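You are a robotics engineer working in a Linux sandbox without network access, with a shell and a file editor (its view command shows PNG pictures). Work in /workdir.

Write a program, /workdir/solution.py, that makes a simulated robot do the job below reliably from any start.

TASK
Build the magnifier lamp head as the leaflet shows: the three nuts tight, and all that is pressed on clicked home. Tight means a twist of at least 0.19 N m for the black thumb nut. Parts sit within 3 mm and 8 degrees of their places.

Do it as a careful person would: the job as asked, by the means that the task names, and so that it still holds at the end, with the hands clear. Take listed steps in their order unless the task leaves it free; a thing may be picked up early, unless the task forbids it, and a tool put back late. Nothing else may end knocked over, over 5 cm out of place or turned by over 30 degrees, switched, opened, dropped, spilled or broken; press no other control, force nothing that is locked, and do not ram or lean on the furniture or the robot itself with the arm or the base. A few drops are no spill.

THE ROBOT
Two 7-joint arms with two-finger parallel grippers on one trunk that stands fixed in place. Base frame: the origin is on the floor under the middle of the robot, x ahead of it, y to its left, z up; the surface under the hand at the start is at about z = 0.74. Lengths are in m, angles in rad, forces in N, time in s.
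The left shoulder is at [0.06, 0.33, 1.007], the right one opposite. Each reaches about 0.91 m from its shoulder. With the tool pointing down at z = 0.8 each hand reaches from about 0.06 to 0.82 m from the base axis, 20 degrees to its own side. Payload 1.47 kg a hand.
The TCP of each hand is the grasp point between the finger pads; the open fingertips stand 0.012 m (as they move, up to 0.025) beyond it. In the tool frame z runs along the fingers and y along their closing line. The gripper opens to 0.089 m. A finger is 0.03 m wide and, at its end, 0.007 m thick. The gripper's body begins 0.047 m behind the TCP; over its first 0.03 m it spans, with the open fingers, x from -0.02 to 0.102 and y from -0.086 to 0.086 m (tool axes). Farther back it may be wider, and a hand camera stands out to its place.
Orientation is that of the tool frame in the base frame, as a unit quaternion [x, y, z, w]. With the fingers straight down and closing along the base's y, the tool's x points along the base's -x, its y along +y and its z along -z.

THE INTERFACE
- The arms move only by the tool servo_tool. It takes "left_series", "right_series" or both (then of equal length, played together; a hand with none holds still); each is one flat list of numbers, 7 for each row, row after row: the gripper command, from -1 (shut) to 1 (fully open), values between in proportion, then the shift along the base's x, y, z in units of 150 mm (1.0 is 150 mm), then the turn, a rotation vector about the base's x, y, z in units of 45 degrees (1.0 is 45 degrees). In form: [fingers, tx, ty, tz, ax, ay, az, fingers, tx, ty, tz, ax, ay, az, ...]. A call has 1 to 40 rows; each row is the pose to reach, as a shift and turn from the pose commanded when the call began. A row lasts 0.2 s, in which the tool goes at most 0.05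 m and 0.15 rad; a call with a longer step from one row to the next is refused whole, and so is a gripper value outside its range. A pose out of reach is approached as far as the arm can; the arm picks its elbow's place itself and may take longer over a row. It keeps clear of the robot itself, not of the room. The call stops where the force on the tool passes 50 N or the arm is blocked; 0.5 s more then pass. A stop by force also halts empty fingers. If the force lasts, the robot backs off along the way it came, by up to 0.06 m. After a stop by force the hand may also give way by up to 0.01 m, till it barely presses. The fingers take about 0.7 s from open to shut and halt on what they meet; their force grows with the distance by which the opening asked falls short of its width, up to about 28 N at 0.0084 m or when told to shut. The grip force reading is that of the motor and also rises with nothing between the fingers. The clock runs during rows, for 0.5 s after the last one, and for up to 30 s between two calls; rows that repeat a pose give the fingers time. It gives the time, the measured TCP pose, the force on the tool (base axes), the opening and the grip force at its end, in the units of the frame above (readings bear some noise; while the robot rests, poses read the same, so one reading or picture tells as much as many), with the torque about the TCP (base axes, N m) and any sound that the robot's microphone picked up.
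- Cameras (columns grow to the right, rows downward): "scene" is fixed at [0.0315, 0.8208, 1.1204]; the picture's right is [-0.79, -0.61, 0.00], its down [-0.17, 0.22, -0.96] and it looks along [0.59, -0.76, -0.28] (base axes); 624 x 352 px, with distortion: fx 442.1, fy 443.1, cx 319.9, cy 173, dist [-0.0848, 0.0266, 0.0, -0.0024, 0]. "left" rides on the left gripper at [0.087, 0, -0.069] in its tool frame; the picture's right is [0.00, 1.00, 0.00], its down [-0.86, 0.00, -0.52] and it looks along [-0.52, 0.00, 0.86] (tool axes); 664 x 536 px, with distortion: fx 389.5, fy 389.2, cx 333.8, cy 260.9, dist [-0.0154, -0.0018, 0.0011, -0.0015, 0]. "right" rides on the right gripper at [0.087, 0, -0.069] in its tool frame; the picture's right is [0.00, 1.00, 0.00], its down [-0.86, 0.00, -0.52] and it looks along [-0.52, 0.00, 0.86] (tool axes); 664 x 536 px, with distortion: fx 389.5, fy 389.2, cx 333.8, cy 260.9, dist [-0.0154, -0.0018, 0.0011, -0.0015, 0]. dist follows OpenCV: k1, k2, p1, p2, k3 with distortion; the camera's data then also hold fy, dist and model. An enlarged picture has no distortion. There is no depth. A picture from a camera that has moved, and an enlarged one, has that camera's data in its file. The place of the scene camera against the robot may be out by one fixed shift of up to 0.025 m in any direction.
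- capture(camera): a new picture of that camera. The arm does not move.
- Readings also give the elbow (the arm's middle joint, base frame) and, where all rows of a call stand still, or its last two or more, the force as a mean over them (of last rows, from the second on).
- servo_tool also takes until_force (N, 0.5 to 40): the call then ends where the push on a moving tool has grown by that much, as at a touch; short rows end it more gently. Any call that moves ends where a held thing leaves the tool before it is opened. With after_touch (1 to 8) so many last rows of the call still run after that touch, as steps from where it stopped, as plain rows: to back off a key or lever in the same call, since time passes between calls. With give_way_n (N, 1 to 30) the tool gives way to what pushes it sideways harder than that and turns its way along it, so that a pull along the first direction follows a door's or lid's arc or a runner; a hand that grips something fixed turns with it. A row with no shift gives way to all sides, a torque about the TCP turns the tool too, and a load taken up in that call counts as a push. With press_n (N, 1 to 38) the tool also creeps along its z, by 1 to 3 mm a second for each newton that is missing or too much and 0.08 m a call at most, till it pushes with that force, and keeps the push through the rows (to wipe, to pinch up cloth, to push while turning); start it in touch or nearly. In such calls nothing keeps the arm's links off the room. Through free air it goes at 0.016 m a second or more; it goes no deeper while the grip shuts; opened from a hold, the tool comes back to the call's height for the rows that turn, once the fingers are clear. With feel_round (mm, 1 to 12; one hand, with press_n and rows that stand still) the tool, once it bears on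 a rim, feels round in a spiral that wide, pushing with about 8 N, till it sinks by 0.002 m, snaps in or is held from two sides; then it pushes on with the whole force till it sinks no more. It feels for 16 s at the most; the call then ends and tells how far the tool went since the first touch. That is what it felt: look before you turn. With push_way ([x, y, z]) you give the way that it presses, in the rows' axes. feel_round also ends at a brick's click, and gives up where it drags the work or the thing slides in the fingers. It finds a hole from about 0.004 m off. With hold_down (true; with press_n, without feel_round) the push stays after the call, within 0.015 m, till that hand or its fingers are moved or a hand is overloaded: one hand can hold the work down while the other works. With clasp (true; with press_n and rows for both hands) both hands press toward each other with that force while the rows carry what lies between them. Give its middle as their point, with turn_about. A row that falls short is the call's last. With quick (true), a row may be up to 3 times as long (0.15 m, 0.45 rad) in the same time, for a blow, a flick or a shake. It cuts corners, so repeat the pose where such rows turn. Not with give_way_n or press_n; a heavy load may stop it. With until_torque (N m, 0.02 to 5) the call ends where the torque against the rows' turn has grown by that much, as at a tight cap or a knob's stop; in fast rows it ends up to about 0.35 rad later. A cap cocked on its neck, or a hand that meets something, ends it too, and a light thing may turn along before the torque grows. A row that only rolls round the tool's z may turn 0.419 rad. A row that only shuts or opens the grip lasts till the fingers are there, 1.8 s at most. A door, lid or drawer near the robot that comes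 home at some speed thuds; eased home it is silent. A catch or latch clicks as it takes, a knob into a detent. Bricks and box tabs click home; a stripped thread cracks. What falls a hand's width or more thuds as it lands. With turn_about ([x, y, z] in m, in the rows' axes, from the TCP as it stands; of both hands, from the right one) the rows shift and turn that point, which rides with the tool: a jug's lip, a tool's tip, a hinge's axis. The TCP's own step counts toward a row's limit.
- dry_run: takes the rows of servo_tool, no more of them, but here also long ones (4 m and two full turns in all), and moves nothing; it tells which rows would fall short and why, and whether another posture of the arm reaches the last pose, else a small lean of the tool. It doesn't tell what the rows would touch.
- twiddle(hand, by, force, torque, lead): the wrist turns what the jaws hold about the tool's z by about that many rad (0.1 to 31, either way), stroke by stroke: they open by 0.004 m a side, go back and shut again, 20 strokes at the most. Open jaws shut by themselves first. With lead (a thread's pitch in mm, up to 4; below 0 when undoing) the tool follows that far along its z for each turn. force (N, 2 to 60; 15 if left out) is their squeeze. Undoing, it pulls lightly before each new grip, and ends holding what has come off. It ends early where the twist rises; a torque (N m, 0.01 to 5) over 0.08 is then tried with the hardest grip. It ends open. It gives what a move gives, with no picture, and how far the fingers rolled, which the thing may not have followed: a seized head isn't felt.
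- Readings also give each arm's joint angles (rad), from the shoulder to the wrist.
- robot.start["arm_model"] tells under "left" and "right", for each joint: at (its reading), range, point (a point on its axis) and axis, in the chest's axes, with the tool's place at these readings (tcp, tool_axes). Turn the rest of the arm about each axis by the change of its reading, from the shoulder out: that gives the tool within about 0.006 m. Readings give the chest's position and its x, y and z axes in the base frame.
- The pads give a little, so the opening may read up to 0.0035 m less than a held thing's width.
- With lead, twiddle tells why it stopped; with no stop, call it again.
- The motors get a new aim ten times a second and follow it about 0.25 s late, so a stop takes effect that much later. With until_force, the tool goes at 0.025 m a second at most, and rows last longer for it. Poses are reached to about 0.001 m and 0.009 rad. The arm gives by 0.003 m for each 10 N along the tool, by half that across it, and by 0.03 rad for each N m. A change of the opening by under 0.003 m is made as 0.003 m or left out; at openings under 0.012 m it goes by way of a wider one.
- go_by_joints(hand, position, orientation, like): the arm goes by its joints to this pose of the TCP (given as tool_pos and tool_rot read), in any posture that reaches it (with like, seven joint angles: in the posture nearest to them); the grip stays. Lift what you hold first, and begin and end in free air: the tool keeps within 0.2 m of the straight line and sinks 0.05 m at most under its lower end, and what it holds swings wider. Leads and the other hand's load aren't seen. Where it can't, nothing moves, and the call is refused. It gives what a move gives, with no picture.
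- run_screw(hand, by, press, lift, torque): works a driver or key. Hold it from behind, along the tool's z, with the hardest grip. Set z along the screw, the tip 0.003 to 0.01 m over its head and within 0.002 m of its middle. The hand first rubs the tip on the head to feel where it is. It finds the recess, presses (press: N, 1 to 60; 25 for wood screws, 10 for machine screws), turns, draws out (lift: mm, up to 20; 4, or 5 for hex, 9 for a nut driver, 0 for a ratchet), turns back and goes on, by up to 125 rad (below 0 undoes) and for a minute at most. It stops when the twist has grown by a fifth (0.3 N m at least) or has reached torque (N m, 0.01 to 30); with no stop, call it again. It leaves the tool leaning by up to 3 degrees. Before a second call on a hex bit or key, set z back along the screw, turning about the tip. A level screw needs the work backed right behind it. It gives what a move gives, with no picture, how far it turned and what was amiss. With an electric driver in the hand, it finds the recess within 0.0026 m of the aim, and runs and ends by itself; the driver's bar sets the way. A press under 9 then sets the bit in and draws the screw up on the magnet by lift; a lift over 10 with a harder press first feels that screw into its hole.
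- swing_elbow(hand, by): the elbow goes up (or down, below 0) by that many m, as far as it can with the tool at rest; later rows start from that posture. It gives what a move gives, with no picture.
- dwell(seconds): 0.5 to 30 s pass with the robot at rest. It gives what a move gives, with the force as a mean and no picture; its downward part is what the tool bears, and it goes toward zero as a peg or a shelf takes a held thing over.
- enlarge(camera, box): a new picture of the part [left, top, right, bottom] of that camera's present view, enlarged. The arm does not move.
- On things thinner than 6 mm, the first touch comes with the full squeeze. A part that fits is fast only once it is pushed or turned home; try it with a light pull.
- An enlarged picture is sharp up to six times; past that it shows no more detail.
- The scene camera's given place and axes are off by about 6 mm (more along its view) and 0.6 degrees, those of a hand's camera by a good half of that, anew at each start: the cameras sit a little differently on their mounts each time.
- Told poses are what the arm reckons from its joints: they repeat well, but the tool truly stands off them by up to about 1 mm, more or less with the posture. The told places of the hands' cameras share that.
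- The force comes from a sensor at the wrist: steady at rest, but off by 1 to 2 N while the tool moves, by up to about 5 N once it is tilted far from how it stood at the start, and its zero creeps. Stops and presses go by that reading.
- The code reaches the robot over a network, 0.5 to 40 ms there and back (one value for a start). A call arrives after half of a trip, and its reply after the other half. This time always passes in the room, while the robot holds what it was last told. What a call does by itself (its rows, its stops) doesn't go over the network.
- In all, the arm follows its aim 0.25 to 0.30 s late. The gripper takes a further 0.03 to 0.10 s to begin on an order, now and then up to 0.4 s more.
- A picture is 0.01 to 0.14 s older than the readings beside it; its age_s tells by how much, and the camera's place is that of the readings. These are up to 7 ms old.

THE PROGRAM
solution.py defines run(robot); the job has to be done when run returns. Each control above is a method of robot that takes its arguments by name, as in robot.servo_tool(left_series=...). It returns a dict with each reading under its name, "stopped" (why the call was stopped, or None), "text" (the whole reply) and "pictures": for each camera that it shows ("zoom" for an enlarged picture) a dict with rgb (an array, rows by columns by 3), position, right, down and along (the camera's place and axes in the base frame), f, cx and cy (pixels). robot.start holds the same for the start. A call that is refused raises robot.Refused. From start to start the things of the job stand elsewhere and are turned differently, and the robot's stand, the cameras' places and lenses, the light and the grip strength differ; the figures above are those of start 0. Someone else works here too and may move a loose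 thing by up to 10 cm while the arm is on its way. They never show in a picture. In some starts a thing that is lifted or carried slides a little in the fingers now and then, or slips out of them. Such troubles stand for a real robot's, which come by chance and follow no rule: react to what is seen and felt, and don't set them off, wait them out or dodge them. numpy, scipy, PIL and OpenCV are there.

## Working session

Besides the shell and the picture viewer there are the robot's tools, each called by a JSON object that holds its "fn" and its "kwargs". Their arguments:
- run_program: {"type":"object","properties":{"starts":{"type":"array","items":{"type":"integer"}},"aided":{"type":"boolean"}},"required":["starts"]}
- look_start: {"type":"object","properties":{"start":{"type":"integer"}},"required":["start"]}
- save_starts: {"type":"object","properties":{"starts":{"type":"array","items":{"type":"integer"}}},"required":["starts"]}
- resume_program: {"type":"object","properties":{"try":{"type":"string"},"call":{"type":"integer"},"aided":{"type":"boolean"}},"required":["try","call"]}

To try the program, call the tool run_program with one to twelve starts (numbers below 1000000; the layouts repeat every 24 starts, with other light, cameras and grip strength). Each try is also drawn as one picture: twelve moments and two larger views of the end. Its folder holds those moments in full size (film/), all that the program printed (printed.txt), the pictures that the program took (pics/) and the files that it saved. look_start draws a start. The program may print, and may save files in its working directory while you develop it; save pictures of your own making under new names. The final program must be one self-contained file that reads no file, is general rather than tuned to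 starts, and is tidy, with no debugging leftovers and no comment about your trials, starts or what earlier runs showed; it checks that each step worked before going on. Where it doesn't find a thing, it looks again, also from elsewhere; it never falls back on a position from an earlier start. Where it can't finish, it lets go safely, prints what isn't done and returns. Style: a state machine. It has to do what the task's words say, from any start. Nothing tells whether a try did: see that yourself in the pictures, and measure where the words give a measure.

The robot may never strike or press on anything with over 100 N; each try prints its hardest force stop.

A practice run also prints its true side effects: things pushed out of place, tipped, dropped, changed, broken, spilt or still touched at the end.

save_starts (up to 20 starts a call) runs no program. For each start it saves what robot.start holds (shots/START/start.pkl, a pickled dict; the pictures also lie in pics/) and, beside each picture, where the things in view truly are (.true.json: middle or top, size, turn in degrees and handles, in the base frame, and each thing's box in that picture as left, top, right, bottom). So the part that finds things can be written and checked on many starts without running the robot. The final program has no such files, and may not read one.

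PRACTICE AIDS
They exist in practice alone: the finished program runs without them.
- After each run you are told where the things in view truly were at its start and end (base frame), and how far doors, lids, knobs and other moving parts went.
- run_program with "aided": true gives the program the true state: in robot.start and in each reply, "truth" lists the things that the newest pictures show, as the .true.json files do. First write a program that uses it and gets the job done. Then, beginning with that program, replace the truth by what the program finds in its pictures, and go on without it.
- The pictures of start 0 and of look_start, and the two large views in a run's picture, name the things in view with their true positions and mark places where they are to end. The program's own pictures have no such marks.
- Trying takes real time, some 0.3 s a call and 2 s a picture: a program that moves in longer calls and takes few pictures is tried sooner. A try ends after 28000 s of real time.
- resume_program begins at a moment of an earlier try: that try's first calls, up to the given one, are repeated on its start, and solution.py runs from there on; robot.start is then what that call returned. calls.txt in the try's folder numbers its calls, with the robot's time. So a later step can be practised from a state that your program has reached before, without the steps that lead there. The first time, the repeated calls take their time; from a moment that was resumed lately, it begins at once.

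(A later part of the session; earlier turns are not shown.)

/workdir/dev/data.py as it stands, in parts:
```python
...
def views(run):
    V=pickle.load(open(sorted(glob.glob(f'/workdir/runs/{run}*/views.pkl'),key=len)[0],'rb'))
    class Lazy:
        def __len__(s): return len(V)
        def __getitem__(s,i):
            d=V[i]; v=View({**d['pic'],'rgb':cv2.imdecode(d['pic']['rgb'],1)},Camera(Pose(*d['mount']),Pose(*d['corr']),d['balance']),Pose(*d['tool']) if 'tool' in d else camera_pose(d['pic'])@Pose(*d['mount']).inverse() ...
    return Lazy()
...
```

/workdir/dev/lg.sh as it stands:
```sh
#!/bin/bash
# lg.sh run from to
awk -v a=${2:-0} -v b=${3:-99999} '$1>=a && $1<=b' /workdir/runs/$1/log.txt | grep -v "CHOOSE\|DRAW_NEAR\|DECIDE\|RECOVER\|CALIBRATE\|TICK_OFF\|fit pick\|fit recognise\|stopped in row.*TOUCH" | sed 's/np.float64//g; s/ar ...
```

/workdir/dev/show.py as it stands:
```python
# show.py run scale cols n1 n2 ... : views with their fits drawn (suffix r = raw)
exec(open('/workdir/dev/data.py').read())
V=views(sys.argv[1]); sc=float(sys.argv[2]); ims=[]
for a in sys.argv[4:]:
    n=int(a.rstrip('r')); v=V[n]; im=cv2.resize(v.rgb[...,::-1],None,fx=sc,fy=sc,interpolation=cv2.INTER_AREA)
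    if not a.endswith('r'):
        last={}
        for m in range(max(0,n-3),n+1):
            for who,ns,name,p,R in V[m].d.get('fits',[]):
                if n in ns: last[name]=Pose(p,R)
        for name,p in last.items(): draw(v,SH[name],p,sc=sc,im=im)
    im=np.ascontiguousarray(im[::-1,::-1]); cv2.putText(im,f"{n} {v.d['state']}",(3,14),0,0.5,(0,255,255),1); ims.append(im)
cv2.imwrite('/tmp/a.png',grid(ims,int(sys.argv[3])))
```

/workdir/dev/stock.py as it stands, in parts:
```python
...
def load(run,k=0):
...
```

{"fn": "run_program", "kwargs": {"starts": [7,8,10,0,5,9,12,13,14,15], "aided": true}}

```text
start 7: the program ran to its end; ended at 1527 s after 1109 calls; force stops 0; side effects: none; picture: runs/038_start7/film.png
truly, at the start (base frame, m): cushion ring middle [0.746, -0.223, 0.754], turned -90.0 degrees; magnifier lens middle [0.621, -0.223, 0.757], turned -90.0 degrees; clamp ring middle [0.676, -0.082, 0.756], turned 105.0 degrees; black thumb nut middle [0.576, -0.033, 0.757], turned 179.0 degrees; black thumb nut middle [0.489, -0.085, 0.757], turned 165.0 degrees; black thumb nut middle [0.531, -0.202, 0.757], turned 19.0 degrees; yellow bulb unit middle [0.648, 0.239, 0.759], turned 52.0 degrees; yellow bulb unit middle [0.459, 0.08, 0.749], turned 85.0 degrees; yellow bulb unit middle [0.506, 0.41, 0.759], turned -29.0 degrees; purple bulb unit middle [0.56, 0.337, 0.759], turned 26.0 degrees; purple bulb unit middle [0.557, 0.525, 0.749], turned 17.0 degrees; purple bulb unit middle [0.465, 0.305, 0.749], turned 100.0 degrees; lamp driver middle [0.774, -0.305, 0.757], turned 118.0 degrees; red plug-in fuse middle [0.572, -0.15, 0.755], turned 106.0 degrees; neck hood middle [0.769, 0.187, 0.768], turned -90.0 degrees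; dimmer knob middle [0.798, -0.033, 0.758], turned 179.0 degrees
truly, at the end (base frame, m): cushion ring middle [0.746, -0.223, 0.754], turned -90.0 degrees; magnifier lens middle [0.621, -0.223, 0.757], turned -90.0 degrees; clamp ring middle [0.676, -0.082, 0.756], turned 105.0 degrees; black thumb nut middle [0.576, -0.033, 0.757], turned 179.0 degrees; black thumb nut middle [0.489, -0.085, 0.757], turned 165.0 degrees; black thumb nut middle [0.531, -0.202, 0.757], turned 19.0 degrees; yellow bulb unit middle [0.606, 0.023, 0.767], turned 31.0 degrees; yellow bulb unit middle [0.679, 0.149, 0.767], turned 32.0 degrees; yellow bulb unit middle [0.533, 0.149, 0.767], turned -59.0 degrees; purple bulb unit middle [0.679, 0.065, 0.767], turned -3.0 degrees; purple bulb unit middle [0.606, 0.191, 0.767], turned -153.0 degrees; purple bulb unit middle [0.556, 0.149, 0.767], turned -33.0 degrees; lamp driver middle [0.774, -0.306, 0.756], turned 117.0 degrees; red plug-in fuse middle [0.572, -0.15, 0.755], turned 106.0 degrees; neck hood middle [0.769, 0.187, 0.768], turned -90.0 degrees; dimmer knob middle [0.798, -0.033, 0.758], turned 179.0 degrees
ALIGN: the fingers hold 0.0 mm, not the yellow bulb unit
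DECIDE: no hand can get to the seat of the yellow bulb unit
DECIDE: no hand can get to the seat of the yellow bulb unit
ALIGN: the fingers hold 0.0 mm, not the purple bulb unit
CHOOSE: no purple bulb unit is in sight
DECIDE: no hand can get to the seat of the purple bulb unit
DECIDE: no hand can get to the seat of the purple bulb unit
DECIDE: no hand can get to the seat of the purple bulb unit
DECIDE: no hand can get to the seat of the purple bulb unit
DECIDE: no hand can get to the seat of the purple bulb unit
open 1 slack 0
time 1527.2 calls 1109 views 219

start 8: the program ran to its end; ended at 765 s after 493 calls; force stops 0; side effects: none; picture: runs/038_start8/film.png
truly, at the start (base frame, m): cushion ring middle [0.746, -0.273, 0.754], turned -90.0 degrees; magnifier lens middle [0.497, -0.283, 0.757], turned -24.0 degrees; clamp ring middle [0.741, -0.133, 0.756], turned -90.0 degrees; black thumb nut middle [0.473, 0.02, 0.747], turned 141.0 degrees; black thumb nut middle [0.626, -0.322, 0.757], turned -40.0 degrees; black thumb nut middle [0.644, -0.157, 0.757], turned 68.0 degrees; yellow bulb unit middle [0.539, 0.197, 0.759], turned -90.0 degrees; yellow bulb unit middle [0.539, 0.362, 0.759], turned 54.0 degrees; yellow bulb unit middle [0.468, 0.326, 0.749], turned 91.0 degrees; purple bulb unit middle [0.476, 0.283, 0.749], turned -104.0 degrees; purple bulb unit middle [0.628, 0.477, 0.749], turned 125.0 degrees; purple bulb unit middle [0.499, 0.377, 0.759], turned -47.0 degrees; lamp driver middle [0.566, -0.136, 0.76], turned -33.0 degrees; red plug-in fuse middle [0.641, -0.235, 0.755], turned -127.0 degrees; neck hood middle [0.769, 0.137, 0.768], turned -90.0 degrees; dimmer knob middle [0.769, -0.021, 0.758], turned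 -90.0 degrees
truly, at the end (base frame, m): cushion ring middle [0.746, -0.273, 0.754], turned -90.0 degrees; magnifier lens middle [0.497, -0.283, 0.757], turned -24.0 degrees; clamp ring middle [0.741, -0.133, 0.756], turned -90.0 degrees; black thumb nut middle [0.473, 0.02, 0.747], turned 141.0 degrees; black thumb nut middle [0.626, -0.322, 0.757], turned -40.0 degrees; black thumb nut middle [0.644, -0.157, 0.757], turned 68.0 degrees; yellow bulb unit middle [0.539, 0.197, 0.759], turned -90.0 degrees; yellow bulb unit middle [0.539, 0.362, 0.759], turned 54.0 degrees; yellow bulb unit middle [0.468, 0.326, 0.749], turned 91.0 degrees; purple bulb unit middle [0.476, 0.283, 0.749], turned -104.0 degrees; purple bulb unit middle [0.628, 0.477, 0.749], turned 125.0 degrees; purple bulb unit middle [0.499, 0.377, 0.759], turned -47.0 degrees; lamp driver middle [0.566, -0.136, 0.76], turned -33.0 degrees; red plug-in fuse middle [0.651, -0.234, 0.755], turned 60.0 degrees; neck hood middle [0.769, 0.137, 0.768], turned -90.0 degrees; dimmer knob middle [0.795, -0.004, 0.758], turned -93.0 degrees
ALIGN: the fingers hold 0.0 mm, not the fuse
open 2 slack 0
time 765.1 calls 493 views 83

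start 10: the program ran to its end; ended at 685 s after 512 calls; force stops 0; side effects: none; picture: runs/038_start10/film.png
truly, at the start (base frame, m): cushion ring middle [0.76, -0.275, 0.754], turned 3.0 degrees; magnifier lens middle [0.563, -0.289, 0.757], turned 10.0 degrees; clamp ring middle [0.741, -0.133, 0.756], turned -90.0 degrees; black thumb nut middle [0.632, -0.097, 0.757], turned 135.0 degrees; black thumb nut middle [0.476, -0.078, 0.749], turned -2.0 degrees; black thumb nut middle [0.644, -0.245, 0.757], turned 64.0 degrees; yellow bulb unit middle [0.539, 0.197, 0.759], turned -90.0 degrees; yellow bulb unit middle [0.499, 0.311, 0.759], turned 55.0 degrees; yellow bulb unit middle [0.668, 0.467, 0.749], turned 1.0 degrees; purple bulb unit middle [0.511, 0.247, 0.759], turned 145.0 degrees; purple bulb unit middle [0.502, 0.404, 0.759], turned -90.0 degrees; purple bulb unit middle [0.499, 0.21, 0.759], turned 13.0 degrees; lamp driver middle [0.46, -0.136, 0.753], turned 111.0 degrees; red plug-in fuse middle [0.626, -0.15, 0.755], turned 171.0 degrees; neck hood middle [0.769, 0.137, 0.768], turned -90.0 degrees; dimmer knob middle [0.769, -0.021, 0.758], turned -90.0 degrees
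truly, at the end (base frame, m): cushion ring middle [0.76, -0.275, 0.754], turned 3.0 degrees; clamp ring middle [0.741, -0.133, 0.756], turned -90.0 degrees; black thumb nut middle [0.632, -0.097, 0.757], turned 135.0 degrees; black thumb nut middle [0.476, -0.078, 0.749], turned -2.0 degrees; yellow bulb unit middle [0.539, 0.197, 0.759], turned -90.0 degrees; yellow bulb unit middle [0.499, 0.311, 0.759], turned 55.0 degrees; yellow bulb unit middle [0.668, 0.467, 0.749], turned 1.0 degrees; purple bulb unit middle [0.511, 0.247, 0.759], turned 145.0 degrees; purple bulb unit middle [0.502, 0.404, 0.759], turned -90.0 degrees; purple bulb unit middle [0.499, 0.21, 0.759], turned 13.0 degrees; lamp driver middle [0.46, -0.136, 0.753], turned 111.0 degrees; red plug-in fuse middle [0.626, -0.15, 0.755], turned 171.0 degrees; neck hood middle [0.749, 0.057, 0.777], turned -90.0 degrees; dimmer knob middle [0.749, 0.057, 0.794], turned 172.0 degrees; diffuser ring middle [0.706, 0.31, 0.759], turned -179.0 degrees; blue plug middle [0.58, -0.539, 0.746], turned 90.0 degrees
ALIGN: the fingers hold 0.0 mm, not the dimmer knob
ALIGN: the fingers hold 0.0 mm, not the dimmer knob
open 0 slack 0
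time 684.7 calls 512 views 92

start 0: the program ran to its end; ended at 911 s after 830 calls; force stops 0; side effects: none; picture: runs/038_start0/film.png
truly, at the start (base frame, m): cushion ring middle [0.712, -0.314, 0.754], turned -44.0 degrees; magnifier lens middle [0.526, -0.309, 0.757], turned 35.0 degrees; clamp ring middle [0.741, -0.133, 0.756], turned -90.0 degrees; black thumb nut middle [0.473, 0.191, 0.752], turned 92.0 degrees; black thumb nut middle [0.467, -0.019, 0.747], turned 45.0 degrees; black thumb nut middle [0.567, -0.191, 0.757], turned -98.0 degrees; yellow bulb unit middle [0.539, 0.197, 0.759], turned -90.0 degrees; yellow bulb unit middle [0.626, 0.469, 0.749], turned -40.0 degrees; yellow bulb unit middle [0.502, 0.287, 0.759], turned 111.0 degrees; purple bulb unit middle [0.489, 0.345, 0.759], turned -44.0 degrees; purple bulb unit middle [0.509, 0.425, 0.759], turned 92.0 degrees; purple bulb unit middle [0.552, 0.475, 0.749], turned -154.0 degrees; lamp driver middle [0.612, -0.116, 0.76], turned 119.0 degrees; red plug-in fuse middle [0.669, -0.23, 0.755], turned -161.0 degrees; neck hood middle [0.769, 0.137, 0.768], turned -90.0 degrees; dimmer knob middle [0.769, -0.021, 0.758], turned -90.0 degrees
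truly, at the end (base frame, m): cushion ring middle [0.608, 0.058, 0.762], turned -12.0 degrees; magnifier lens middle [0.644, 0.11, 0.781], turned 91.0 degrees; clamp ring middle [0.617, 0.057, 0.79], turned -90.0 degrees; black thumb nut middle [0.473, 0.191, 0.752], turned 92.0 degrees; black thumb nut middle [0.467, -0.019, 0.747], turned 45.0 degrees; black thumb nut middle [0.567, -0.191, 0.757], turned -98.0 degrees; yellow bulb unit middle [0.539, 0.197, 0.759], turned -90.0 degrees; yellow bulb unit middle [0.626, 0.469, 0.749], turned -40.0 degrees; yellow bulb unit middle [0.502, 0.287, 0.759], turned 111.0 degrees; purple bulb unit middle [0.489, 0.345, 0.759], turned -44.0 degrees; purple bulb unit middle [0.509, 0.425, 0.759], turned 92.0 degrees; purple bulb unit middle [0.552, 0.475, 0.749], turned -154.0 degrees; lamp driver middle [0.612, -0.116, 0.76], turned 119.0 degrees; red plug-in fuse middle [0.669, -0.23, 0.755], turned -161.0 degrees; neck hood middle [0.769, 0.137, 0.768], turned -90.0 degrees; dimmer knob middle [0.769, -0.021, 0.758], turned -90.0 degrees
open 15 slack 12
time 911.1 calls 830 views 143

start 5: the program ran to its end; ended at 2632 s after 2120 calls; force stops 0; side effects: none; picture: runs/038_start5/film.png
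truly, at the start (base frame, m): cushion ring middle [0.779, -0.214, 0.754], turned 13.0 degrees; magnifier lens middle [0.574, -0.128, 0.757], turned -2.0 degrees; clamp ring middle [0.721, -0.026, 0.756], turned -84.0 degrees; black thumb nut middle [0.514, 0.015, 0.757], turned -42.0 degrees; black thumb nut middle [0.531, -0.043, 0.757], turned -90.0 degrees; black thumb nut middle [0.497, -0.144, 0.757], turned -119.0 degrees; yellow bulb unit middle [0.562, 0.286, 0.759], turned 75.0 degrees; yellow bulb unit middle [0.561, 0.476, 0.759], turned 129.0 degrees; yellow bulb unit middle [0.617, 0.573, 0.749], turned -126.0 degrees; purple bulb unit middle [0.537, 0.427, 0.759], turned -73.0 degrees; purple bulb unit middle [0.51, 0.473, 0.759], turned -156.0 degrees; lamp driver middle [0.622, 0.002, 0.76], turned -168.0 degrees; red plug-in fuse middle [0.686, -0.137, 0.755], turned -82.0 degrees; neck hood middle [0.769, 0.237, 0.768], turned -90.0 degrees; dimmer knob middle [0.769, 0.079, 0.758], turned -90.0 degrees; diffuser ring middle [0.696, 0.419, 0.759], turned -90.0 degrees
truly, at the end (base frame, m): cushion ring middle [0.603, 0.159, 0.762], turned 41.0 degrees; magnifier lens middle [0.604, 0.159, 0.774], turned 44.0 degrees; clamp ring middle [0.614, 0.159, 0.788], turned -91.0 degrees; black thumb nut middle [0.574, 0.211, 0.792], turned -44.0 degrees; black thumb nut middle [0.573, 0.107, 0.792], turned -99.0 degrees; black thumb nut middle [0.664, 0.158, 0.792], turned -119.0 degrees; yellow bulb unit middle [0.677, 0.2, 0.767], turned 115.0 degrees; yellow bulb unit middle [0.603, 0.075, 0.767], turned 79.0 degrees; yellow bulb unit middle [0.531, 0.201, 0.767], turned 124.0 degrees; purple bulb unit middle [0.604, 0.243, 0.767], turned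 -89.0 degrees; purple bulb unit middle [0.531, 0.117, 0.767], turned 22.0 degrees; purple bulb unit middle [0.676, 0.116, 0.767], turned 170.0 degrees; lamp driver middle [0.735, 0.158, 0.769], turned -91.0 degrees; red plug-in fuse middle [0.767, 0.157, 0.768], turned 89.0 degrees; neck hood middle [0.747, 0.157, 0.777], turned -90.0 degrees; dimmer knob middle [0.747, 0.157, 0.794], turned -90.0 degrees
PICK: the right hand did not get where it was sent
ALIGN: the diffuser ring has moved in the fingers
open 0 slack 0
time 2631.8 calls 2120 views 276

start 9: the program ran to its end; ended at 1181 s after 911 calls; force stops 0; side effects: none; picture: runs/038_start9/film.png
truly, at the start (base frame, m): cushion ring middle [0.783, -0.354, 0.754], turned 173.0 degrees; magnifier lens middle [0.671, -0.323, 0.757], turned -90.0 degrees; clamp ring middle [0.81, -0.182, 0.756], turned 93.0 degrees; black thumb nut middle [0.64, -0.403, 0.749], turned -18.0 degrees; black thumb nut middle [0.551, -0.155, 0.757], turned 20.0 degrees; black thumb nut middle [0.589, -0.307, 0.757], turned 87.0 degrees; yellow bulb unit middle [0.653, 0.138, 0.759], turned -89.0 degrees; yellow bulb unit middle [0.514, 0.302, 0.749], turned -92.0 degrees; yellow bulb unit middle [0.575, 0.217, 0.759], turned 7.0 degrees; purple bulb unit middle [0.552, 0.337, 0.759], turned 15.0 degrees; purple bulb unit middle [0.52, 0.041, 0.749], turned -61.0 degrees; purple bulb unit middle [0.538, 0.419, 0.749], turned 59.0 degrees; lamp driver middle [0.696, -0.15, 0.76], turned -85.0 degrees; red plug-in fuse middle [0.719, -0.207, 0.755], turned 122.0 degrees; neck hood middle [0.819, 0.087, 0.768], turned -90.0 degrees; dimmer knob middle [0.819, -0.071, 0.758], turned -90.0 degrees
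truly, at the end (base frame, m): cushion ring middle [0.622, -0.008, 0.762], turned -156.0 degrees; magnifier lens middle [0.617, -0.005, 0.777], turned -62.0 degrees; clamp ring middle [0.617, -0.016, 0.791], turned 151.0 degrees; black thumb nut middle [0.681, -0.006, 0.793], turned -96.0 degrees; black thumb nut middle [0.59, 0.044, 0.796], turned 80.0 degrees; yellow bulb unit middle [0.653, 0.138, 0.759], turned -89.0 degrees; yellow bulb unit middle [0.514, 0.302, 0.749], turned -92.0 degrees; yellow bulb unit middle [0.575, 0.217, 0.759], turned 7.0 degrees; purple bulb unit middle [0.552, 0.337, 0.759], turned 15.0 degrees; purple bulb unit middle [0.52, 0.041, 0.749], turned -61.0 degrees; purple bulb unit middle [0.538, 0.419, 0.749], turned 59.0 degrees; lamp driver middle [0.696, -0.15, 0.76], turned -85.0 degrees; red plug-in fuse middle [0.719, -0.207, 0.755], turned 122.0 degrees; neck hood middle [0.819, 0.087, 0.768], turned -90.0 degrees; dimmer knob middle [0.819, -0.071, 0.758], turned -90.0 degrees; diffuser ring middle [0.746, 0.269, 0.759], turned -90.0 degrees
INSPECT: the thumb nut is not where it was
open 13 slack 12
time 1181.4 calls 911 views 156

start 12: the program ran to its end; ended at 2695 s after 2156 calls; force stops 0; side effects: none; picture: runs/038_start12/film.png
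truly, at the start (base frame, m): cushion ring middle [0.646, -0.373, 0.754], turned -90.0 degrees; magnifier lens middle [0.525, -0.404, 0.757], turned 6.0 degrees; clamp ring middle [0.641, -0.233, 0.756], turned -90.0 degrees; black thumb nut middle [0.37, -0.193, 0.752], turned -102.0 degrees; black thumb nut middle [0.632, -0.459, 0.747], turned -79.0 degrees; black thumb nut middle [0.439, -0.34, 0.757], turned 3.0 degrees; yellow bulb unit middle [0.439, 0.097, 0.759], turned -90.0 degrees; yellow bulb unit middle [0.455, 0.271, 0.759], turned -136.0 degrees; yellow bulb unit middle [0.431, 0.366, 0.749], turned -147.0 degrees; purple bulb unit middle [0.379, 0.363, 0.749], turned -123.0 degrees; purple bulb unit middle [0.4, 0.317, 0.759], turned -33.0 degrees; purple bulb unit middle [0.367, 0.223, 0.749], turned 82.0 degrees; lamp driver middle [0.374, -0.263, 0.757], turned 134.0 degrees; red plug-in fuse middle [0.449, -0.384, 0.755], turned 20.0 degrees; neck hood middle [0.669, 0.037, 0.768], turned -90.0 degrees; dimmer knob middle [0.669, -0.121, 0.758], turned -90.0 degrees
truly, at the end (base frame, m): cushion ring middle [0.5, -0.043, 0.762], turned -49.0 degrees; magnifier lens middle [0.5, -0.043, 0.774], turned 44.0 degrees; clamp ring middle [0.511, -0.043, 0.788], turned -93.0 degrees; black thumb nut middle [0.468, -0.094, 0.792], turned 12.0 degrees; black thumb nut middle [0.56, -0.046, 0.792], turned -62.0 degrees; black thumb nut middle [0.473, 0.01, 0.792], turned 12.0 degrees; yellow bulb unit middle [0.575, -0.005, 0.767], turned -92.0 degrees; yellow bulb unit middle [0.43, 0.002, 0.767], turned -166.0 degrees; yellow bulb unit middle [0.496, -0.127, 0.767], turned 163.0 degrees; purple bulb unit middle [0.426, -0.081, 0.767], turned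 147.0 degrees; purple bulb unit middle [0.571, -0.089, 0.767], turned -70.0 degrees; purple bulb unit middle [0.505, 0.041, 0.767], turned 150.0 degrees; neck hood middle [0.643, -0.05, 0.777], turned -93.0 degrees; dimmer knob middle [0.643, -0.05, 0.794], turned -77.0 degrees; diffuser ring middle [0.5, -0.043, 0.782], turned -123.0 degrees; blue plug middle [0.48, -0.639, 0.746], turned 90.0 degrees
open 0 slack 0
time 2695.2 calls 2156 views 256

start 13: the program ran to its end; ended at 2674 s after 2152 calls; force stops 0; side effects: none; picture: runs/038_start13/film.png
truly, at the start (base frame, m): cushion ring middle [0.745, -0.403, 0.754], turned 23.0 degrees; magnifier lens middle [0.621, -0.373, 0.757], turned -90.0 degrees; clamp ring middle [0.741, -0.233, 0.756], turned -90.0 degrees; black thumb nut middle [0.535, -0.434, 0.757], turned 100.0 degrees; black thumb nut middle [0.575, -0.2, 0.757], turned 51.0 degrees; black thumb nut middle [0.649, -0.248, 0.757], turned 159.0 degrees; yellow bulb unit middle [0.652, 0.118, 0.759], turned 6.0 degrees; yellow bulb unit middle [0.52, 0.373, 0.749], turned -83.0 degrees; yellow bulb unit middle [0.492, 0.093, 0.759], turned 161.0 degrees; purple bulb unit middle [0.505, 0.287, 0.759], turned 144.0 degrees; purple bulb unit middle [0.494, 0.241, 0.759], turned 92.0 degrees; purple bulb unit middle [0.714, 0.133, 0.759], turned -70.0 degrees; lamp driver middle [0.468, -0.322, 0.755], turned 165.0 degrees; red plug-in fuse middle [0.519, -0.277, 0.755], turned -28.0 degrees; neck hood middle [0.769, 0.037, 0.768], turned -90.0 degrees; dimmer knob middle [0.638, -0.199, 0.758], turned 162.0 degrees
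truly, at the end (base frame, m): cushion ring middle [0.603, -0.04, 0.762], turned 49.0 degrees; magnifier lens middle [0.603, -0.041, 0.774], turned -72.0 degrees; clamp ring middle [0.614, -0.04, 0.788], turned -92.0 degrees; black thumb nut middle [0.664, -0.042, 0.792], turned 101.0 degrees; black thumb nut middle [0.575, 0.012, 0.792], turned 42.0 degrees; black thumb nut middle [0.572, -0.092, 0.792], turned 155.0 degrees; yellow bulb unit middle [0.601, -0.124, 0.767], turned -19.0 degrees; yellow bulb unit middle [0.532, 0.004, 0.767], turned 163.0 degrees; yellow bulb unit middle [0.677, -0.001, 0.767], turned 158.0 degrees; purple bulb unit middle [0.53, -0.08, 0.767], turned 106.0 degrees; purple bulb unit middle [0.675, -0.085, 0.767], turned 56.0 degrees; purple bulb unit middle [0.606, 0.044, 0.767], turned -80.0 degrees; lamp driver middle [0.735, -0.044, 0.769], turned 88.0 degrees; red plug-in fuse middle [0.766, -0.045, 0.768], turned 88.0 degrees; neck hood middle [0.746, -0.045, 0.777], turned -92.0 degrees; dimmer knob middle [0.746, -0.045, 0.794], turned 173.0 degrees
INSPECT: the thumb nut is not where it was
open 0 slack 0
time 2673.5 calls 2152 views 279

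start 14: the program ran to its end; ended at 2676 s after 2114 calls; force stops 0; side effects: none; picture: runs/038_start14/film.png
truly, at the start (base frame, m): cushion ring middle [0.791, -0.268, 0.754], turned 175.0 degrees; magnifier lens middle [0.527, -0.292, 0.757], turned -23.0 degrees; clamp ring middle [0.741, -0.133, 0.756], turned -90.0 degrees; black thumb nut middle [0.478, -0.175, 0.752], turned 106.0 degrees; black thumb nut middle [0.469, -0.107, 0.747], turned -138.0 degrees; black thumb nut middle [0.625, -0.192, 0.757], turned -80.0 degrees; yellow bulb unit middle [0.577, 0.184, 0.759], turned 164.0 degrees; yellow bulb unit middle [0.467, 0.096, 0.749], turned 172.0 degrees; yellow bulb unit middle [0.53, 0.477, 0.749], turned 178.0 degrees; purple bulb unit middle [0.549, 0.282, 0.759], turned 11.0 degrees; purple bulb unit middle [0.469, 0.208, 0.749], turned -88.0 degrees; purple bulb unit middle [0.491, 0.404, 0.759], turned 138.0 degrees; lamp driver middle [0.667, -0.339, 0.76], turned -2.0 degrees; red plug-in fuse middle [0.711, -0.227, 0.755], turned 26.0 degrees; neck hood middle [0.769, 0.137, 0.768], turned -90.0 degrees; dimmer knob middle [0.769, -0.021, 0.758], turned -90.0 degrees
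truly, at the end (base frame, m): cushion ring middle [0.605, 0.057, 0.762], turned -154.0 degrees; magnifier lens middle [0.606, 0.057, 0.774], turned 4.0 degrees; clamp ring middle [0.616, 0.058, 0.788], turned -90.0 degrees; black thumb nut middle [0.575, 0.109, 0.792], turned -152.0 degrees; black thumb nut middle [0.575, 0.005, 0.792], turned -162.0 degrees; black thumb nut middle [0.665, 0.058, 0.792], turned -78.0 degrees; yellow bulb unit middle [0.605, -0.026, 0.767], turned 143.0 degrees; yellow bulb unit middle [0.532, 0.099, 0.767], turned -52.0 degrees; yellow bulb unit middle [0.677, 0.1, 0.767], turned 81.0 degrees; purple bulb unit middle [0.605, 0.142, 0.767], turned 2.0 degrees; purple bulb unit middle [0.678, 0.016, 0.767], turned 78.0 degrees; purple bulb unit middle [0.532, 0.015, 0.767], turned 93.0 degrees; red plug-in fuse middle [0.768, 0.058, 0.768], turned 91.0 degrees; neck hood middle [0.748, 0.058, 0.777], turned -90.0 degrees; dimmer knob middle [0.748, 0.058, 0.794], turned -89.0 degrees; diffuser ring middle [0.605, 0.058, 0.782], turned -106.0 degrees
open 0 slack 0
time 2676.2 calls 2114 views 260

start 15: the program ran to its end; ended at 1978 s after 1618 calls; force stops 0; side effects: none; picture: runs/038_start15/film.png
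truly, at the start (base frame, m): cushion ring middle [0.646, -0.373, 0.754], turned -90.0 degrees; magnifier lens middle [0.491, -0.411, 0.757], turned 93.0 degrees; clamp ring middle [0.625, -0.244, 0.756], turned 89.0 degrees; black thumb nut middle [0.375, -0.05, 0.749], turned 86.0 degrees; black thumb nut middle [0.431, -0.243, 0.757], turned -90.0 degrees; black thumb nut middle [0.566, -0.381, 0.757], turned 3.0 degrees; yellow bulb unit middle [0.539, 0.127, 0.759], turned 33.0 degrees; yellow bulb unit middle [0.368, 0.059, 0.749], turned 168.0 degrees; yellow bulb unit middle [0.574, 0.141, 0.759], turned -89.0 degrees; purple bulb unit middle [0.398, 0.249, 0.759], turned 12.0 degrees; purple bulb unit middle [0.377, 0.187, 0.749], turned -75.0 degrees; purple bulb unit middle [0.399, 0.137, 0.759], turned -50.0 degrees; lamp driver middle [0.459, -0.194, 0.76], turned -135.0 degrees; red plug-in fuse middle [0.404, -0.304, 0.755], turned -145.0 degrees; neck hood middle [0.669, 0.037, 0.768], turned -90.0 degrees; dimmer knob middle [0.669, -0.121, 0.758], turned -90.0 degrees
truly, at the end (base frame, m): cushion ring middle [0.506, -0.043, 0.762], turned -46.0 degrees; magnifier lens middle [0.506, -0.043, 0.774], turned 138.0 degrees; clamp ring middle [0.501, -0.051, 0.788], turned 150.0 degrees; black thumb nut middle [0.375, -0.051, 0.749], turned 84.0 degrees; black thumb nut middle [0.476, 0.01, 0.792], turned 49.0 degrees; black thumb nut middle [0.566, -0.043, 0.793], turned -21.0 degrees; yellow bulb unit middle [0.539, 0.127, 0.759], turned 33.0 degrees; yellow bulb unit middle [0.368, 0.059, 0.749], turned 168.0 degrees; yellow bulb unit middle [0.574, 0.141, 0.759], turned -89.0 degrees; purple bulb unit middle [0.398, 0.249, 0.759], turned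 12.0 degrees; purple bulb unit middle [0.377, 0.187, 0.749], turned -75.0 degrees; purple bulb unit middle [0.399, 0.137, 0.759], turned -50.0 degrees; lamp driver middle [0.459, -0.194, 0.76], turned -135.0 degrees; neck hood middle [0.669, 0.037, 0.768], turned -90.0 degrees; dimmer knob middle [0.669, -0.121, 0.758], turned -90.0 degrees; diffuser ring middle [0.578, 0.291, 0.759], turned -174.0 degrees
INSPECT: the thumb nut is not where it was
INSPECT: the thumb nut is not where it was
CHOOSE: no thumb nut is in sight
CHOOSE: no thumb nut is in sight
CHOOSE: no thumb nut is in sight
CHOOSE: no thumb nut is in sight
CHOOSE: no thumb nut is in sight
open 12 slack 12
time 1977.8 calls 1618 views 322
```

```bash
cd /workdir; dev/lg.sh 038_start0 170 420 170 | grep -v "#.*TOUCH\|swing" | head -60
```

```text
 174.5 touch 3 [571. 36.7 794.8] [-0.4 0. 0.5] height 16.9
 176.0 INSPECT cushion ring #133 r tw 87/85 e 1.19 [ 0.7 -0.1 0.1]
 187.2 fit refit [33, 34, 35] 885/952 moved [-0.1 -0. -0. ] [-0. 0.1 -0. ] at [606. 57. 750.1]
 187.2 recognise cushion ring [33, 34, 35] (([605.7, 56.7, 762.6]), 0.1, (0.3)) was [606.1 57.3 771.6] TRUE [606. 57. 762.] T0 y-13.0 0.3s
 187.2 INSPECT magnifier lens #144 r tw -101/-115 e 1.15 [ 1. -0.6 0.5]
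 199.0 recognise magnifier lens [36, 37, 38] (([ 526.1, -309. , 757.7]), 0.2, (0.1)) was [ 526.2 -309. 757.8] TRUE [ 526. -309. 757.] T0 y35.0 0.1s
 208.0 recognise thumb nut [39, 40, 41] None was [ 524.3 -344.9 755. ] TRUE [ 567. -191. 757.] T0 y-98.0 0.1s
 217.1 recognise thumb nut [42, 43, 44] None was [ 489.8 -307.4 755. ] TRUE [ 567. -191. 757.] T0 y-98.0 0.0s
 227.6 recognise thumb nut [45, 46, 47] None was [ 507.8 -281.9 755. ] TRUE [ 567. -191. 757.] T0 y-98.0 0.0s
 227.6 plan right merit 4.99 w 7 pick [ 486.5 -298.4 782.9] pitch 0 twist 71 spin 30 rest None 0.5s
 227.6 PICK magnifier lens #190 r tw -91/-115 e 1.27 [ 1.4 -1.3 0.6]
 249.1 ALIGN magnifier lens #205 r tw 73/71 e 1.30 [ 1.1 -1.1 0. ]
 253.1 fit refit [49] 300/314 moved [-0.1 -0.1 0.2] [0. 0.1 0. ] at [605.9 56.9 750.3]
 257.5 fit see_hold [50] 97/102 moved [ 0.4 -0.4 3.7] [ 1.4 -1.9 5.6] 0.5s TRUE [605. 57. 782.] T3 y69.0 seen [605.2 57.4 782.1]
 257.5 fit refit [51] 213/222 moved [0.1 0. 0.1] [ 0. 0. -0.] at [606. 57. 750.4]
 257.5 INSERT magnifier lens #214 r tw 81/68 e 1.18 [ 1. -0.5 0.4]
 267.0 touch 3 [567.5 41.5 802.6] [-0.1 0.5 0.2] height 16.9
 267.9 INSPECT magnifier lens #223 r tw 88/75 e 1.19 [ 1. -0.4 0.4]
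 277.7 fit refit [52, 53, 54] 886/921 moved [0.1 0. 0.1] [-0. 0. -0.] at [606. 57. 750.5]
 277.7 recognise magnifier lens [52, 53, 54] (([606.2, 56.8, 774.9]), 0.0, (0.2)) was [605.9 57. 774.8] TRUE [606. 57. 774.] T0 y75.0 0.1s
 277.7 INSPECT clamp ring #234 r tw -95/-115 e 1.14 [ 1.1 -0.9 0.8]
 288.2 recognise clamp ring [55, 56, 57] (([ 731.2, -133. , 756.8]), 0.1, (0.1)) was [ 730.9 -132.8 756.5] TRUE [ 741. -133. 756.] T0 y-90.0 0.1s
 288.2 plan right merit 4.68 w 6 pick [ 691.9 -143.5 780.2] pitch 0 twist 89 spin 0.0 rest None 0.5s
 288.2 PICK clamp ring #246 r tw 109/115 e 1.12 [ 0.1 0.3 -0.3]
 308.6 ALIGN clamp ring #264 r tw 83/89 e 1.18 [ 0.1 0.3 -0.2]
 311.5 fit refit [59] 353/368 moved [-0.1 -0. -0.4] [0. 0. 0.] at [605.9 57. 750. ]
 315.3 fit see_hold [60] 130/138 moved [ 0.2 -0.3 0.1] [ 0. 0.1 -2.7] 0.6s TRUE [616. 57. 810.] T1 y-87.0 seen [605.5 57. 809.9]
 315.3 fit refit [61] 265/274 moved [ 0.1 -0.1 0.1] [ 0. 0. -0.] at [606. 56.9 750.1]
 315.3 INSERT clamp ring #272 r tw 61/68 e 1.20 [ 0.4 0.3 -0.2]
 333.7 touch 3 [567.1 47.8 812.3] [-0.1 0.1 0.4] height 32.6
 334.6 INSPECT clamp ring #290 r tw 57/66 e 1.19 [ 0.4 0.3 -0.2]
 343.8 fit refit [62, 63, 64] 1052/1299 moved [ 1.8 1.4 -0.1] [-0. 0.1 -0.1] at [607.8 58.4 750. ]
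 343.8 recognise clamp ring [62, 63, 64] (([607.8, 58.1, 789.8]), 3.6, (0.3)) was [606.4 56.7 788.9] TRUE [618. 58. 790.] T4 y-90.0 0.4s
 343.8 plan right merit 4.78 w 6 pick [571.7 77. 812.8] pitch 4 twist 23 spin 0.0 rest None 0.8s
 343.8 PICK clamp ring #301 r tw -110/-115 e 1.17 [ 0.8 -0.2 0.2]
 369.6 ALIGN clamp ring #322 r tw 17/23 e 1.20 [ 0.5 0.2 -0.1]
 371.4 fit refit [66] 257/317 moved [ 0. 0. -0.] [ 0. -0. 0.] at [607.8 58.4 750. ]
 375.9 fit see_hold [67] 118/123 moved [-0.3 -0. -0.2] [-0.1 -0. 0.5] 0.0s TRUE [618. 57. 811.] T0 y-91.0 seen [608.3 57.4 811.4]
 375.9 fit refit [68] 197/249 moved [ 0.1 -0.3 0.1] [-0. -0. 0.] at [608. 58.1 750.1]
 375.9 INSERT clamp ring #330 r tw 17/21 e 1.18 [ 0.5 0.2 -0.2]
 391.0 touch 3 [573. 78.1 814.9] [-0.3 0.1 0.8] height 35.4
 391.9 INSPECT clamp ring #345 r tw 17/22 e 1.17 [ 0.5 0.2 -0.2]
 402.5 fit refit [69, 70, 71] 1066/1312 moved [-0.1 0.1 -0. ] [ 0. 0.1 -0. ] at [607.8 58.2 750.1]
 402.5 recognise clamp ring [69, 70, 71] (([607.8, 57.8, 789.8]), 3.6, (-0.6)) was [608.1 58.1 791.8] TRUE [618. 58. 790.] T4 y-91.0 0.4s
 402.5 plan right merit 4.78 w 6 pick [572.1 77.2 813. ] pitch 4 twist 22 spin 0.0 rest None 0.7s
 402.5 PICK clamp ring #356 r tw -110/-115 e 1.17 [ 0.7 -0.2 0.2]
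```

```bash
cd /workdir; python3 dev/show.py 038_start0 0.5 3 60r 61r 62r 63r 64r 59r; awk '$1>=308 && $1<=344' runs/038_start0/log.txt | grep "#" | cut -c1-150; python3 - <<'EOF'
import pickle
V=pickle.load(open('/workdir/runs/038_start0/views.pkl','rb'))
for n in (54,59,60,61,62,63,64):
    print(n,[(t['name'][:6],[round(c*1e3) for c in t['centre']],t['tilt']) for t in V[n]['truth'] if any(k in t['name'] for k in ('lens','clamp','cush'))])
EOF
```

```text
  308.6 ALIGN clamp ring #264 r tw 83/89 elbow 1.18 [ 0.1  0.3 -0.2]
  315.3 INSERT clamp ring #272 r tw 61/68 elbow 1.20 [ 0.4  0.3 -0.2]
  329.4    #288 r {'until_force': 3} [567.1  47.8 812.5] F [-0.1, 0.3, 0.7] Tz -0.01 gap 0.0056 stopped in row 13 (right hand): TOUCHe now lies on the
  334.6 INSPECT clamp ring #290 r tw 57/66 elbow 1.19 [ 0.4  0.3 -0.2]
  343.8 DECIDE clamp ring #300 r tw -110/-115 elbow 1.17 [ 0.8 -0.2  0.2]
  343.8 PICK clamp ring #301 r tw -110/-115 elbow 1.17 [ 0.8 -0.2  0.2]
54 [('cushio', [606, 57, 762], 0), ('magnif', [606, 57, 774], 0), ('clamp ', [741, -133, 756], 0)]
59 [('cushio', [606, 57, 762], 0), ('magnif', [606, 57, 774], 0), ('clamp ', [616, 57, 838], 0)]
60 [('cushio', [606, 57, 762], 0), ('magnif', [606, 57, 774], 0), ('clamp ', [616, 57, 810], 1)]
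61 [('cushio', [606, 57, 762], 0), ('magnif', [606, 57, 774], 0), ('clamp ', [616, 57, 810], 1)]
62 [('cushio', [608, 59, 762], 0), ('magnif', [644, 110, 781], 8), ('clamp ', [618, 58, 790], 4)]
63 [('cushio', [608, 59, 762], 0), ('magnif', [644, 110, 781], 8), ('clamp ', [618, 58, 790], 4)]
64 [('cushio', [608, 59, 762], 0), ('magnif', [644, 110, 781], 8), ('clamp ', [618, 58, 790], 4)]
```

View /tmp/a.png

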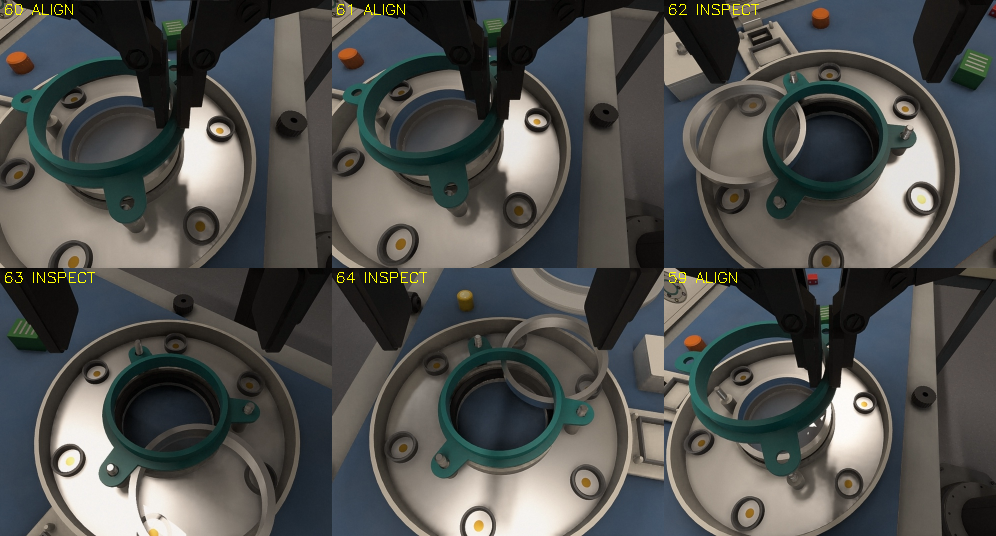

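```bash
cd /workdir; cat > dev/moves.py <<'EOF'
# moves.py run... : true moves of things between consecutive pictures
import pickle,sys,glob,numpy as np
for run in sys.argv[1:]:
    V=pickle.load(open(f'/workdir/runs/{run}/views.pkl','rb')); last={}
    for n,v in enumerate(V):
        for t in v['truth'] or []:
            c=np.array(t['centre']); name=t['name']; olds=last.setdefault(name,[])
            k=min(range(len(olds)),key=lambda i:np.linalg.norm(olds[i][0]-c),default=None)
            many=('nut' in name or 'bulb' in name)
            if k is None or (many and len(olds)<3 and np.linalg.norm(olds[k][0]-c)>0.003 and n<30): olds.append((c,n)); continue
            d=np.linalg.norm(olds[k][0]-c)
            if d>0.0035:
                if many:
                    seen=[np.array(q['centre']) for q in v['truth'] if q['name']==name]
                    free=[i for i in range(len(olds)) if min(np.linalg.norm(olds[i][0]-s) for s in seen)>0.002]
                    k=min(free or [k],key=lambda i:(-olds[i][1],np.linalg.norm(olds[i][0]-c))); d=np.linalg.norm(olds[k][0]-c)
                if v['gap']>0.06 and olds[k][0][2]<0.8 and c[2]<0.8 and d<0.13 and not (olds[k][0][2]-c[2]>0.004 and d<0.015):
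                    print(run,f'{olds[k][1]}->{n}',v['state'],name,(olds[k][0]*1e3).round(),(c*1e3).round(),'T',t['tilt'],f'{d*1e3:.0f}mm')
            olds[k]=(c,n)
EOF
python3 dev/moves.py 038_start9 038_start15 038_start5 038_start13 | cut -c1-150 | head -40
```

```text
038_start9 35->36 INSPECT cushion ring [622.  -8. 783.] [622.  -9. 762.] T 0 21mm
038_start15 32->33 INSPECT cushion ring [505. -43. 782.] [506. -43. 762.] T 0 20mm
038_start5 48->49 INSPECT cushion ring [605. 159. 783.] [605. 157. 762.] T 0 21mm
038_start5 214->215 INSPECT red plug-in fuse [535. -71. 755.] [533. -72. 759.] T 0 5mm
038_start5 250->253 SURVEY diffuser ring [696. 419. 759.] [674. 400. 759.] T 0 29mm
038_start13 32->33 INSPECT cushion ring [606. -43. 783.] [605. -43. 762.] T 0 21mm
038_start13 231->232 INSPECT red plug-in fuse [ 519. -277.  755.] [ 531. -271.  759.] T 0 14mm
038_start13 243->244 INSPECT lamp driver [ 466. -322.  755.] [ 520. -325.  760.] T 0 54mm
```

```bash
cd /workdir; dev/lg.sh 038_start9 140 520 165 | grep -v "#.*TOUCH\|swing\|stroke\|refit\|None was\|INSPECT\|ALIGN\|INSERT\|PICK" | head -32
```

```text
 174.6 recognise cushion ring [29, 30, 31] (([ 783.3, -354.6, 754.5]), 0.3, (1.3)) was [ 783.8 -353.5 753.9] TRUE [ 783. -354. 754.] T0 y174.0 0.1s
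 174.6 plan right merit 3.91 w 8 pick [ 744. -345. 778.] pitch 0 twist 78 spin 30 rest None 0.5s
 205.6 fit see_hold [34] 87/87 moved [ 0.5 0.2 -0.7] [-0.6 -0.2 -0. ] 0.0s TRUE [622. -8. 783.] T0 y-156.0 seen [622.5 -8.6 783. ]
 210.8 touch 3 [584. -20.7 794.5] [ 0.2 -0.1 0.3] height 16.6
 223.3 recognise cushion ring [36, 37, 38] (([622.6, -9.4, 762.6]), 0.4, (1.0)) was [622.8 -9.1 771.4] TRUE [622. -9. 762.] T0 y-156.0 0.3s
 236.7 recognise magnifier lens [39, 40, 41] (([ 671.2, -323.2, 757.4]), 0.1, (3.0)) was [ 671.6 -322.3 757. ] TRUE [ 671. -323. 757.] T0 y-90.0 0.1s
 247.7 plan right merit 4.85 w 7 pick [ 631.1 -314.7 782.6] pitch 0 twist 76 spin 30 rest None 0.5s
 284.8 fit see_hold [47] 91/103 moved [ 0.5 -0. -0.7] [-0.3 0.1 -0. ] 0.0s TRUE [622. -8. 786.] T0 y-61.0 seen [622.5 -8.2 786.2]
 290.1 touch 3 [582.7 -20.2 799.2] [ 0.5 0.4 -0.1] height 17.1
 301.3 recognise magnifier lens [49, 50, 51] (([622.3, -8.5, 774.6]), 0.3, (1.4)) was [621.9 -8.5 774.7] TRUE [622. -8. 774.] T0 y-61.0 0.1s
 311.0 recognise clamp ring [52, 53, 54] (([ 820.2, -181. , 756.4]), 0.2, (62.8)) was [ 820.4 -180.6 756.2] TRUE [ 810. -182. 756.] T0 y93.0 0.1s
 311.0 plan right merit 3.52 w 6 pick [ 782. -162.9 779.7] pitch 3 twist 50 spin 120 rest None 0.4s
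 337.4 fit see_hold [57] 132/138 moved [-0.4 -0.1 -0. ] [ 1.1 -3.2 -0.1] 0.0s TRUE [617. -17. 811.] T4 y152.0 seen [622.1 -8.2 810.7]
 344.4 touch 3 [588.5 -31.1 811.7] [0. 0.4 0.1] height 31.9
 354.0 recognise clamp ring [59, 60, 61] (([622.8, -8.3, 788.5]), 0.1, (1.3)) was [622.7 -8.8 788.5] TRUE [618. -17. 788.] T0 y151.0 0.4s
 364.8 recognise thumb nut [62, 63, 64] (([ 551.2, -155.3, 757.2]), 1.3, (-1.9)) was [ 548.5 -155.6 755. ] TRUE [ 551. -155. 757.] T0 y20.0 0.8s
 364.8 plan right merit 4.30 w 24 pick [ 551.2 -155.3 782.1] pitch 0 twist -21 spin 0.0 rest None 0.9s
 391.9 fit see_hold [67] 95/96 moved [-0.4 0. -0. ] [ 0.1 0.9 -0. ] 0.0s TRUE [682. -7. 811.] T1 y23.0 seen [682.1 -7.3 811.5]
 397.0 touch 3 [682.8 -7. 822.5] [ 0.7 0.7 -2.5] height 40.5
 398.0 RUN_DOWN thumb nut #314 r tw -26/-26 e 1.11 [ 0.5 0. -0. ]
```

```bash
cd /workdir; python3 - <<'EOF'
import pickle
V=pickle.load(open('/workdir/runs/038_start9/views.pkl','rb')); last=None
for n in range(59,len(V)):
    s=[(t['name'][:4],[round(c*1e3) for c in t['centre']],t['tilt']) for t in V[n]['truth'] if any(k in t['name'] for k in ('lens','clamp')) or ('nut' in t['name'] and t['centre'][2]>0.775)]
    if s!=last and n<105: print(n,V[n]['state'],s)
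    last=s
EOF
dev/lg.sh 038_start9 397 800 150 | grep -v "#.*TOUCH\|swing\|refit" | awk '/stroke/{c++; if(c%12!=1 && !/STOP/) next} {print}' | head -40
```

```text
59 INSPECT [('magn', [622, -8, 774], 0), ('clam', [618, -17, 788], 0)]
66 ALIGN [('magn', [622, -8, 774], 0), ('clam', [618, -17, 788], 0), ('blac', [682, -8, 838], 1)]
67 ALIGN [('magn', [622, -8, 774], 0), ('clam', [618, -17, 788], 0), ('blac', [682, -7, 811], 1)]
69 RUN_DOWN [('magn', [622, -8, 774], 0), ('clam', [618, -17, 788], 0), ('blac', [682, -7, 798], 0)]
71 RUN_DOWN [('magn', [617, -6, 776], 4), ('clam', [618, -18, 790], 4), ('blac', [682, -7, 796], 0)]
72 RUN_DOWN [('magn', [617, -6, 776], 4), ('clam', [618, -18, 790], 4), ('blac', [682, -7, 794], 0)]
73 RUN_DOWN [('magn', [617, -6, 776], 4), ('clam', [618, -18, 790], 4), ('blac', [682, -7, 793], 0)]
93 ALIGN [('magn', [617, -6, 776], 4), ('clam', [618, -18, 790], 4), ('blac', [682, -7, 793], 0), ('blac', [591, 42, 837], 0)]
94 ALIGN [('magn', [617, -6, 776], 4), ('clam', [618, -18, 790], 4), ('blac', [682, -7, 793], 0), ('blac', [590, 43, 812], 0)]
96 RUN_DOWN [('magn', [617, -6, 776], 3), ('clam', [617, -18, 790], 3), ('blac', [682, -7, 793], 0), ('blac', [590, 43, 798], 0)]
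98 INSPECT [('magn', [617, -6, 776], 3), ('clam', [618, -17, 791], 2), ('blac', [682, -7, 793], 0), ('blac', [590, 43, 796], 0)]
 397.0 touch 3 [682.8 -7. 822.5] [ 0.7 0.7 -2.5] height 40.5
 398.0 RUN_DOWN thumb nut #314 r tw -26/-26 e 1.11 [ 0.5 0. -0. ]
 417.0 stroke 64.2 [691.3 -12.7 816.6] [ 0.2 0.4 -0.4] 0.02 [ 1.7 -1.4 -0.5] 0.0 0.0248 
 511.0 stroke 64.2 [691. -12.3 816.3] [ 0.3 0.4 -0.2] 0.01 [ 0.1 -0.2 -0.5] 0.01 0.0248 
 606.3 stroke 64.3 [690.8 -11.8 816.6] [-0.4 0.9 -0.2] 0.02 [-0.1 2.5 -0.1] -0.01 0.024 
 645.6 INSPECT thumb nut #490 r tw -56/-57 e 1.10 [ 0.5 -0.1 0. ]
 655.6 recognise thumb nut [74, 75, 76] (([682.6, -6.8, 792.4]), 0.1, (1.6)) was [682.6 -6.8 791.9] TRUE [682. -7. 793.] T0 y-97.0 1.0s
 655.6 INSPECT thumb nut #500 r tw 108/115 e 1.12 [ 0.3 0.4 -0.3]
 672.6 recognise thumb nut [77, 78, 79] None was [580. 46.9 769. ] TRUE [682. -7. 793.] T0 y-97.0 0.3s
 672.6 TROUBLE the thumb nut is not where it was
 674.8 SURVEY thumb nut #513 l tw 113/116 e 1.24 [ 0.6 -0.1 0.1]
 714.9 stock [80, 81, 82, 83, 84, 85, 86, 87] neck h(817,87) diffus(745,268) thumb (588,-309) thumb (640,-399) thumb (534,53) thumb (526,-51) thumb (5
 714.9 INSPECT thumb nut #543 r tw -2/0 e 1.20 [ 0.4 0.1 -0.1]
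 731.0 recognise thumb nut [89, 90, 91] (([ 589.2, -307.2, 757.2]), 0.7, (-1.9)) was [ 587.5 -308.6 755. ] TRUE [ 589. -307. 757.] T0 y87.0 0.8s
 731.0 plan right merit 4.89 w 24 pick [ 589.2 -307.2 782. ] pitch 0 twist -4 spin 30 rest None 0.5s
 731.0 PICK thumb nut #554 r tw 110/115 e 1.26 [-0.2 0.2 -0.1]
 750.0 ALIGN thumb nut #566 r tw -4/-4 e 1.27 [ 0.1 -0. 0. ]
 758.3 fit see_hold [94] 91/96 moved [-0.1 0. -0.2] [ 0.1 -0.1 0. ] 0.0s TRUE [590. 43. 812.] T0 y120.0 seen [590.9 42.3 812.2]
 758.3 INSERT thumb nut #574 r tw -8/-3 e 1.18 [ 0.5 0.2 -0.1]
 763.9 touch 3 [590.7 42.4 823.3] [0.6 0. 1. ] height 41.9
 764.8 RUN_DOWN thumb nut #579 r tw -9/-4 e 1.18 [ 0.5 0.2 -0.2]
```

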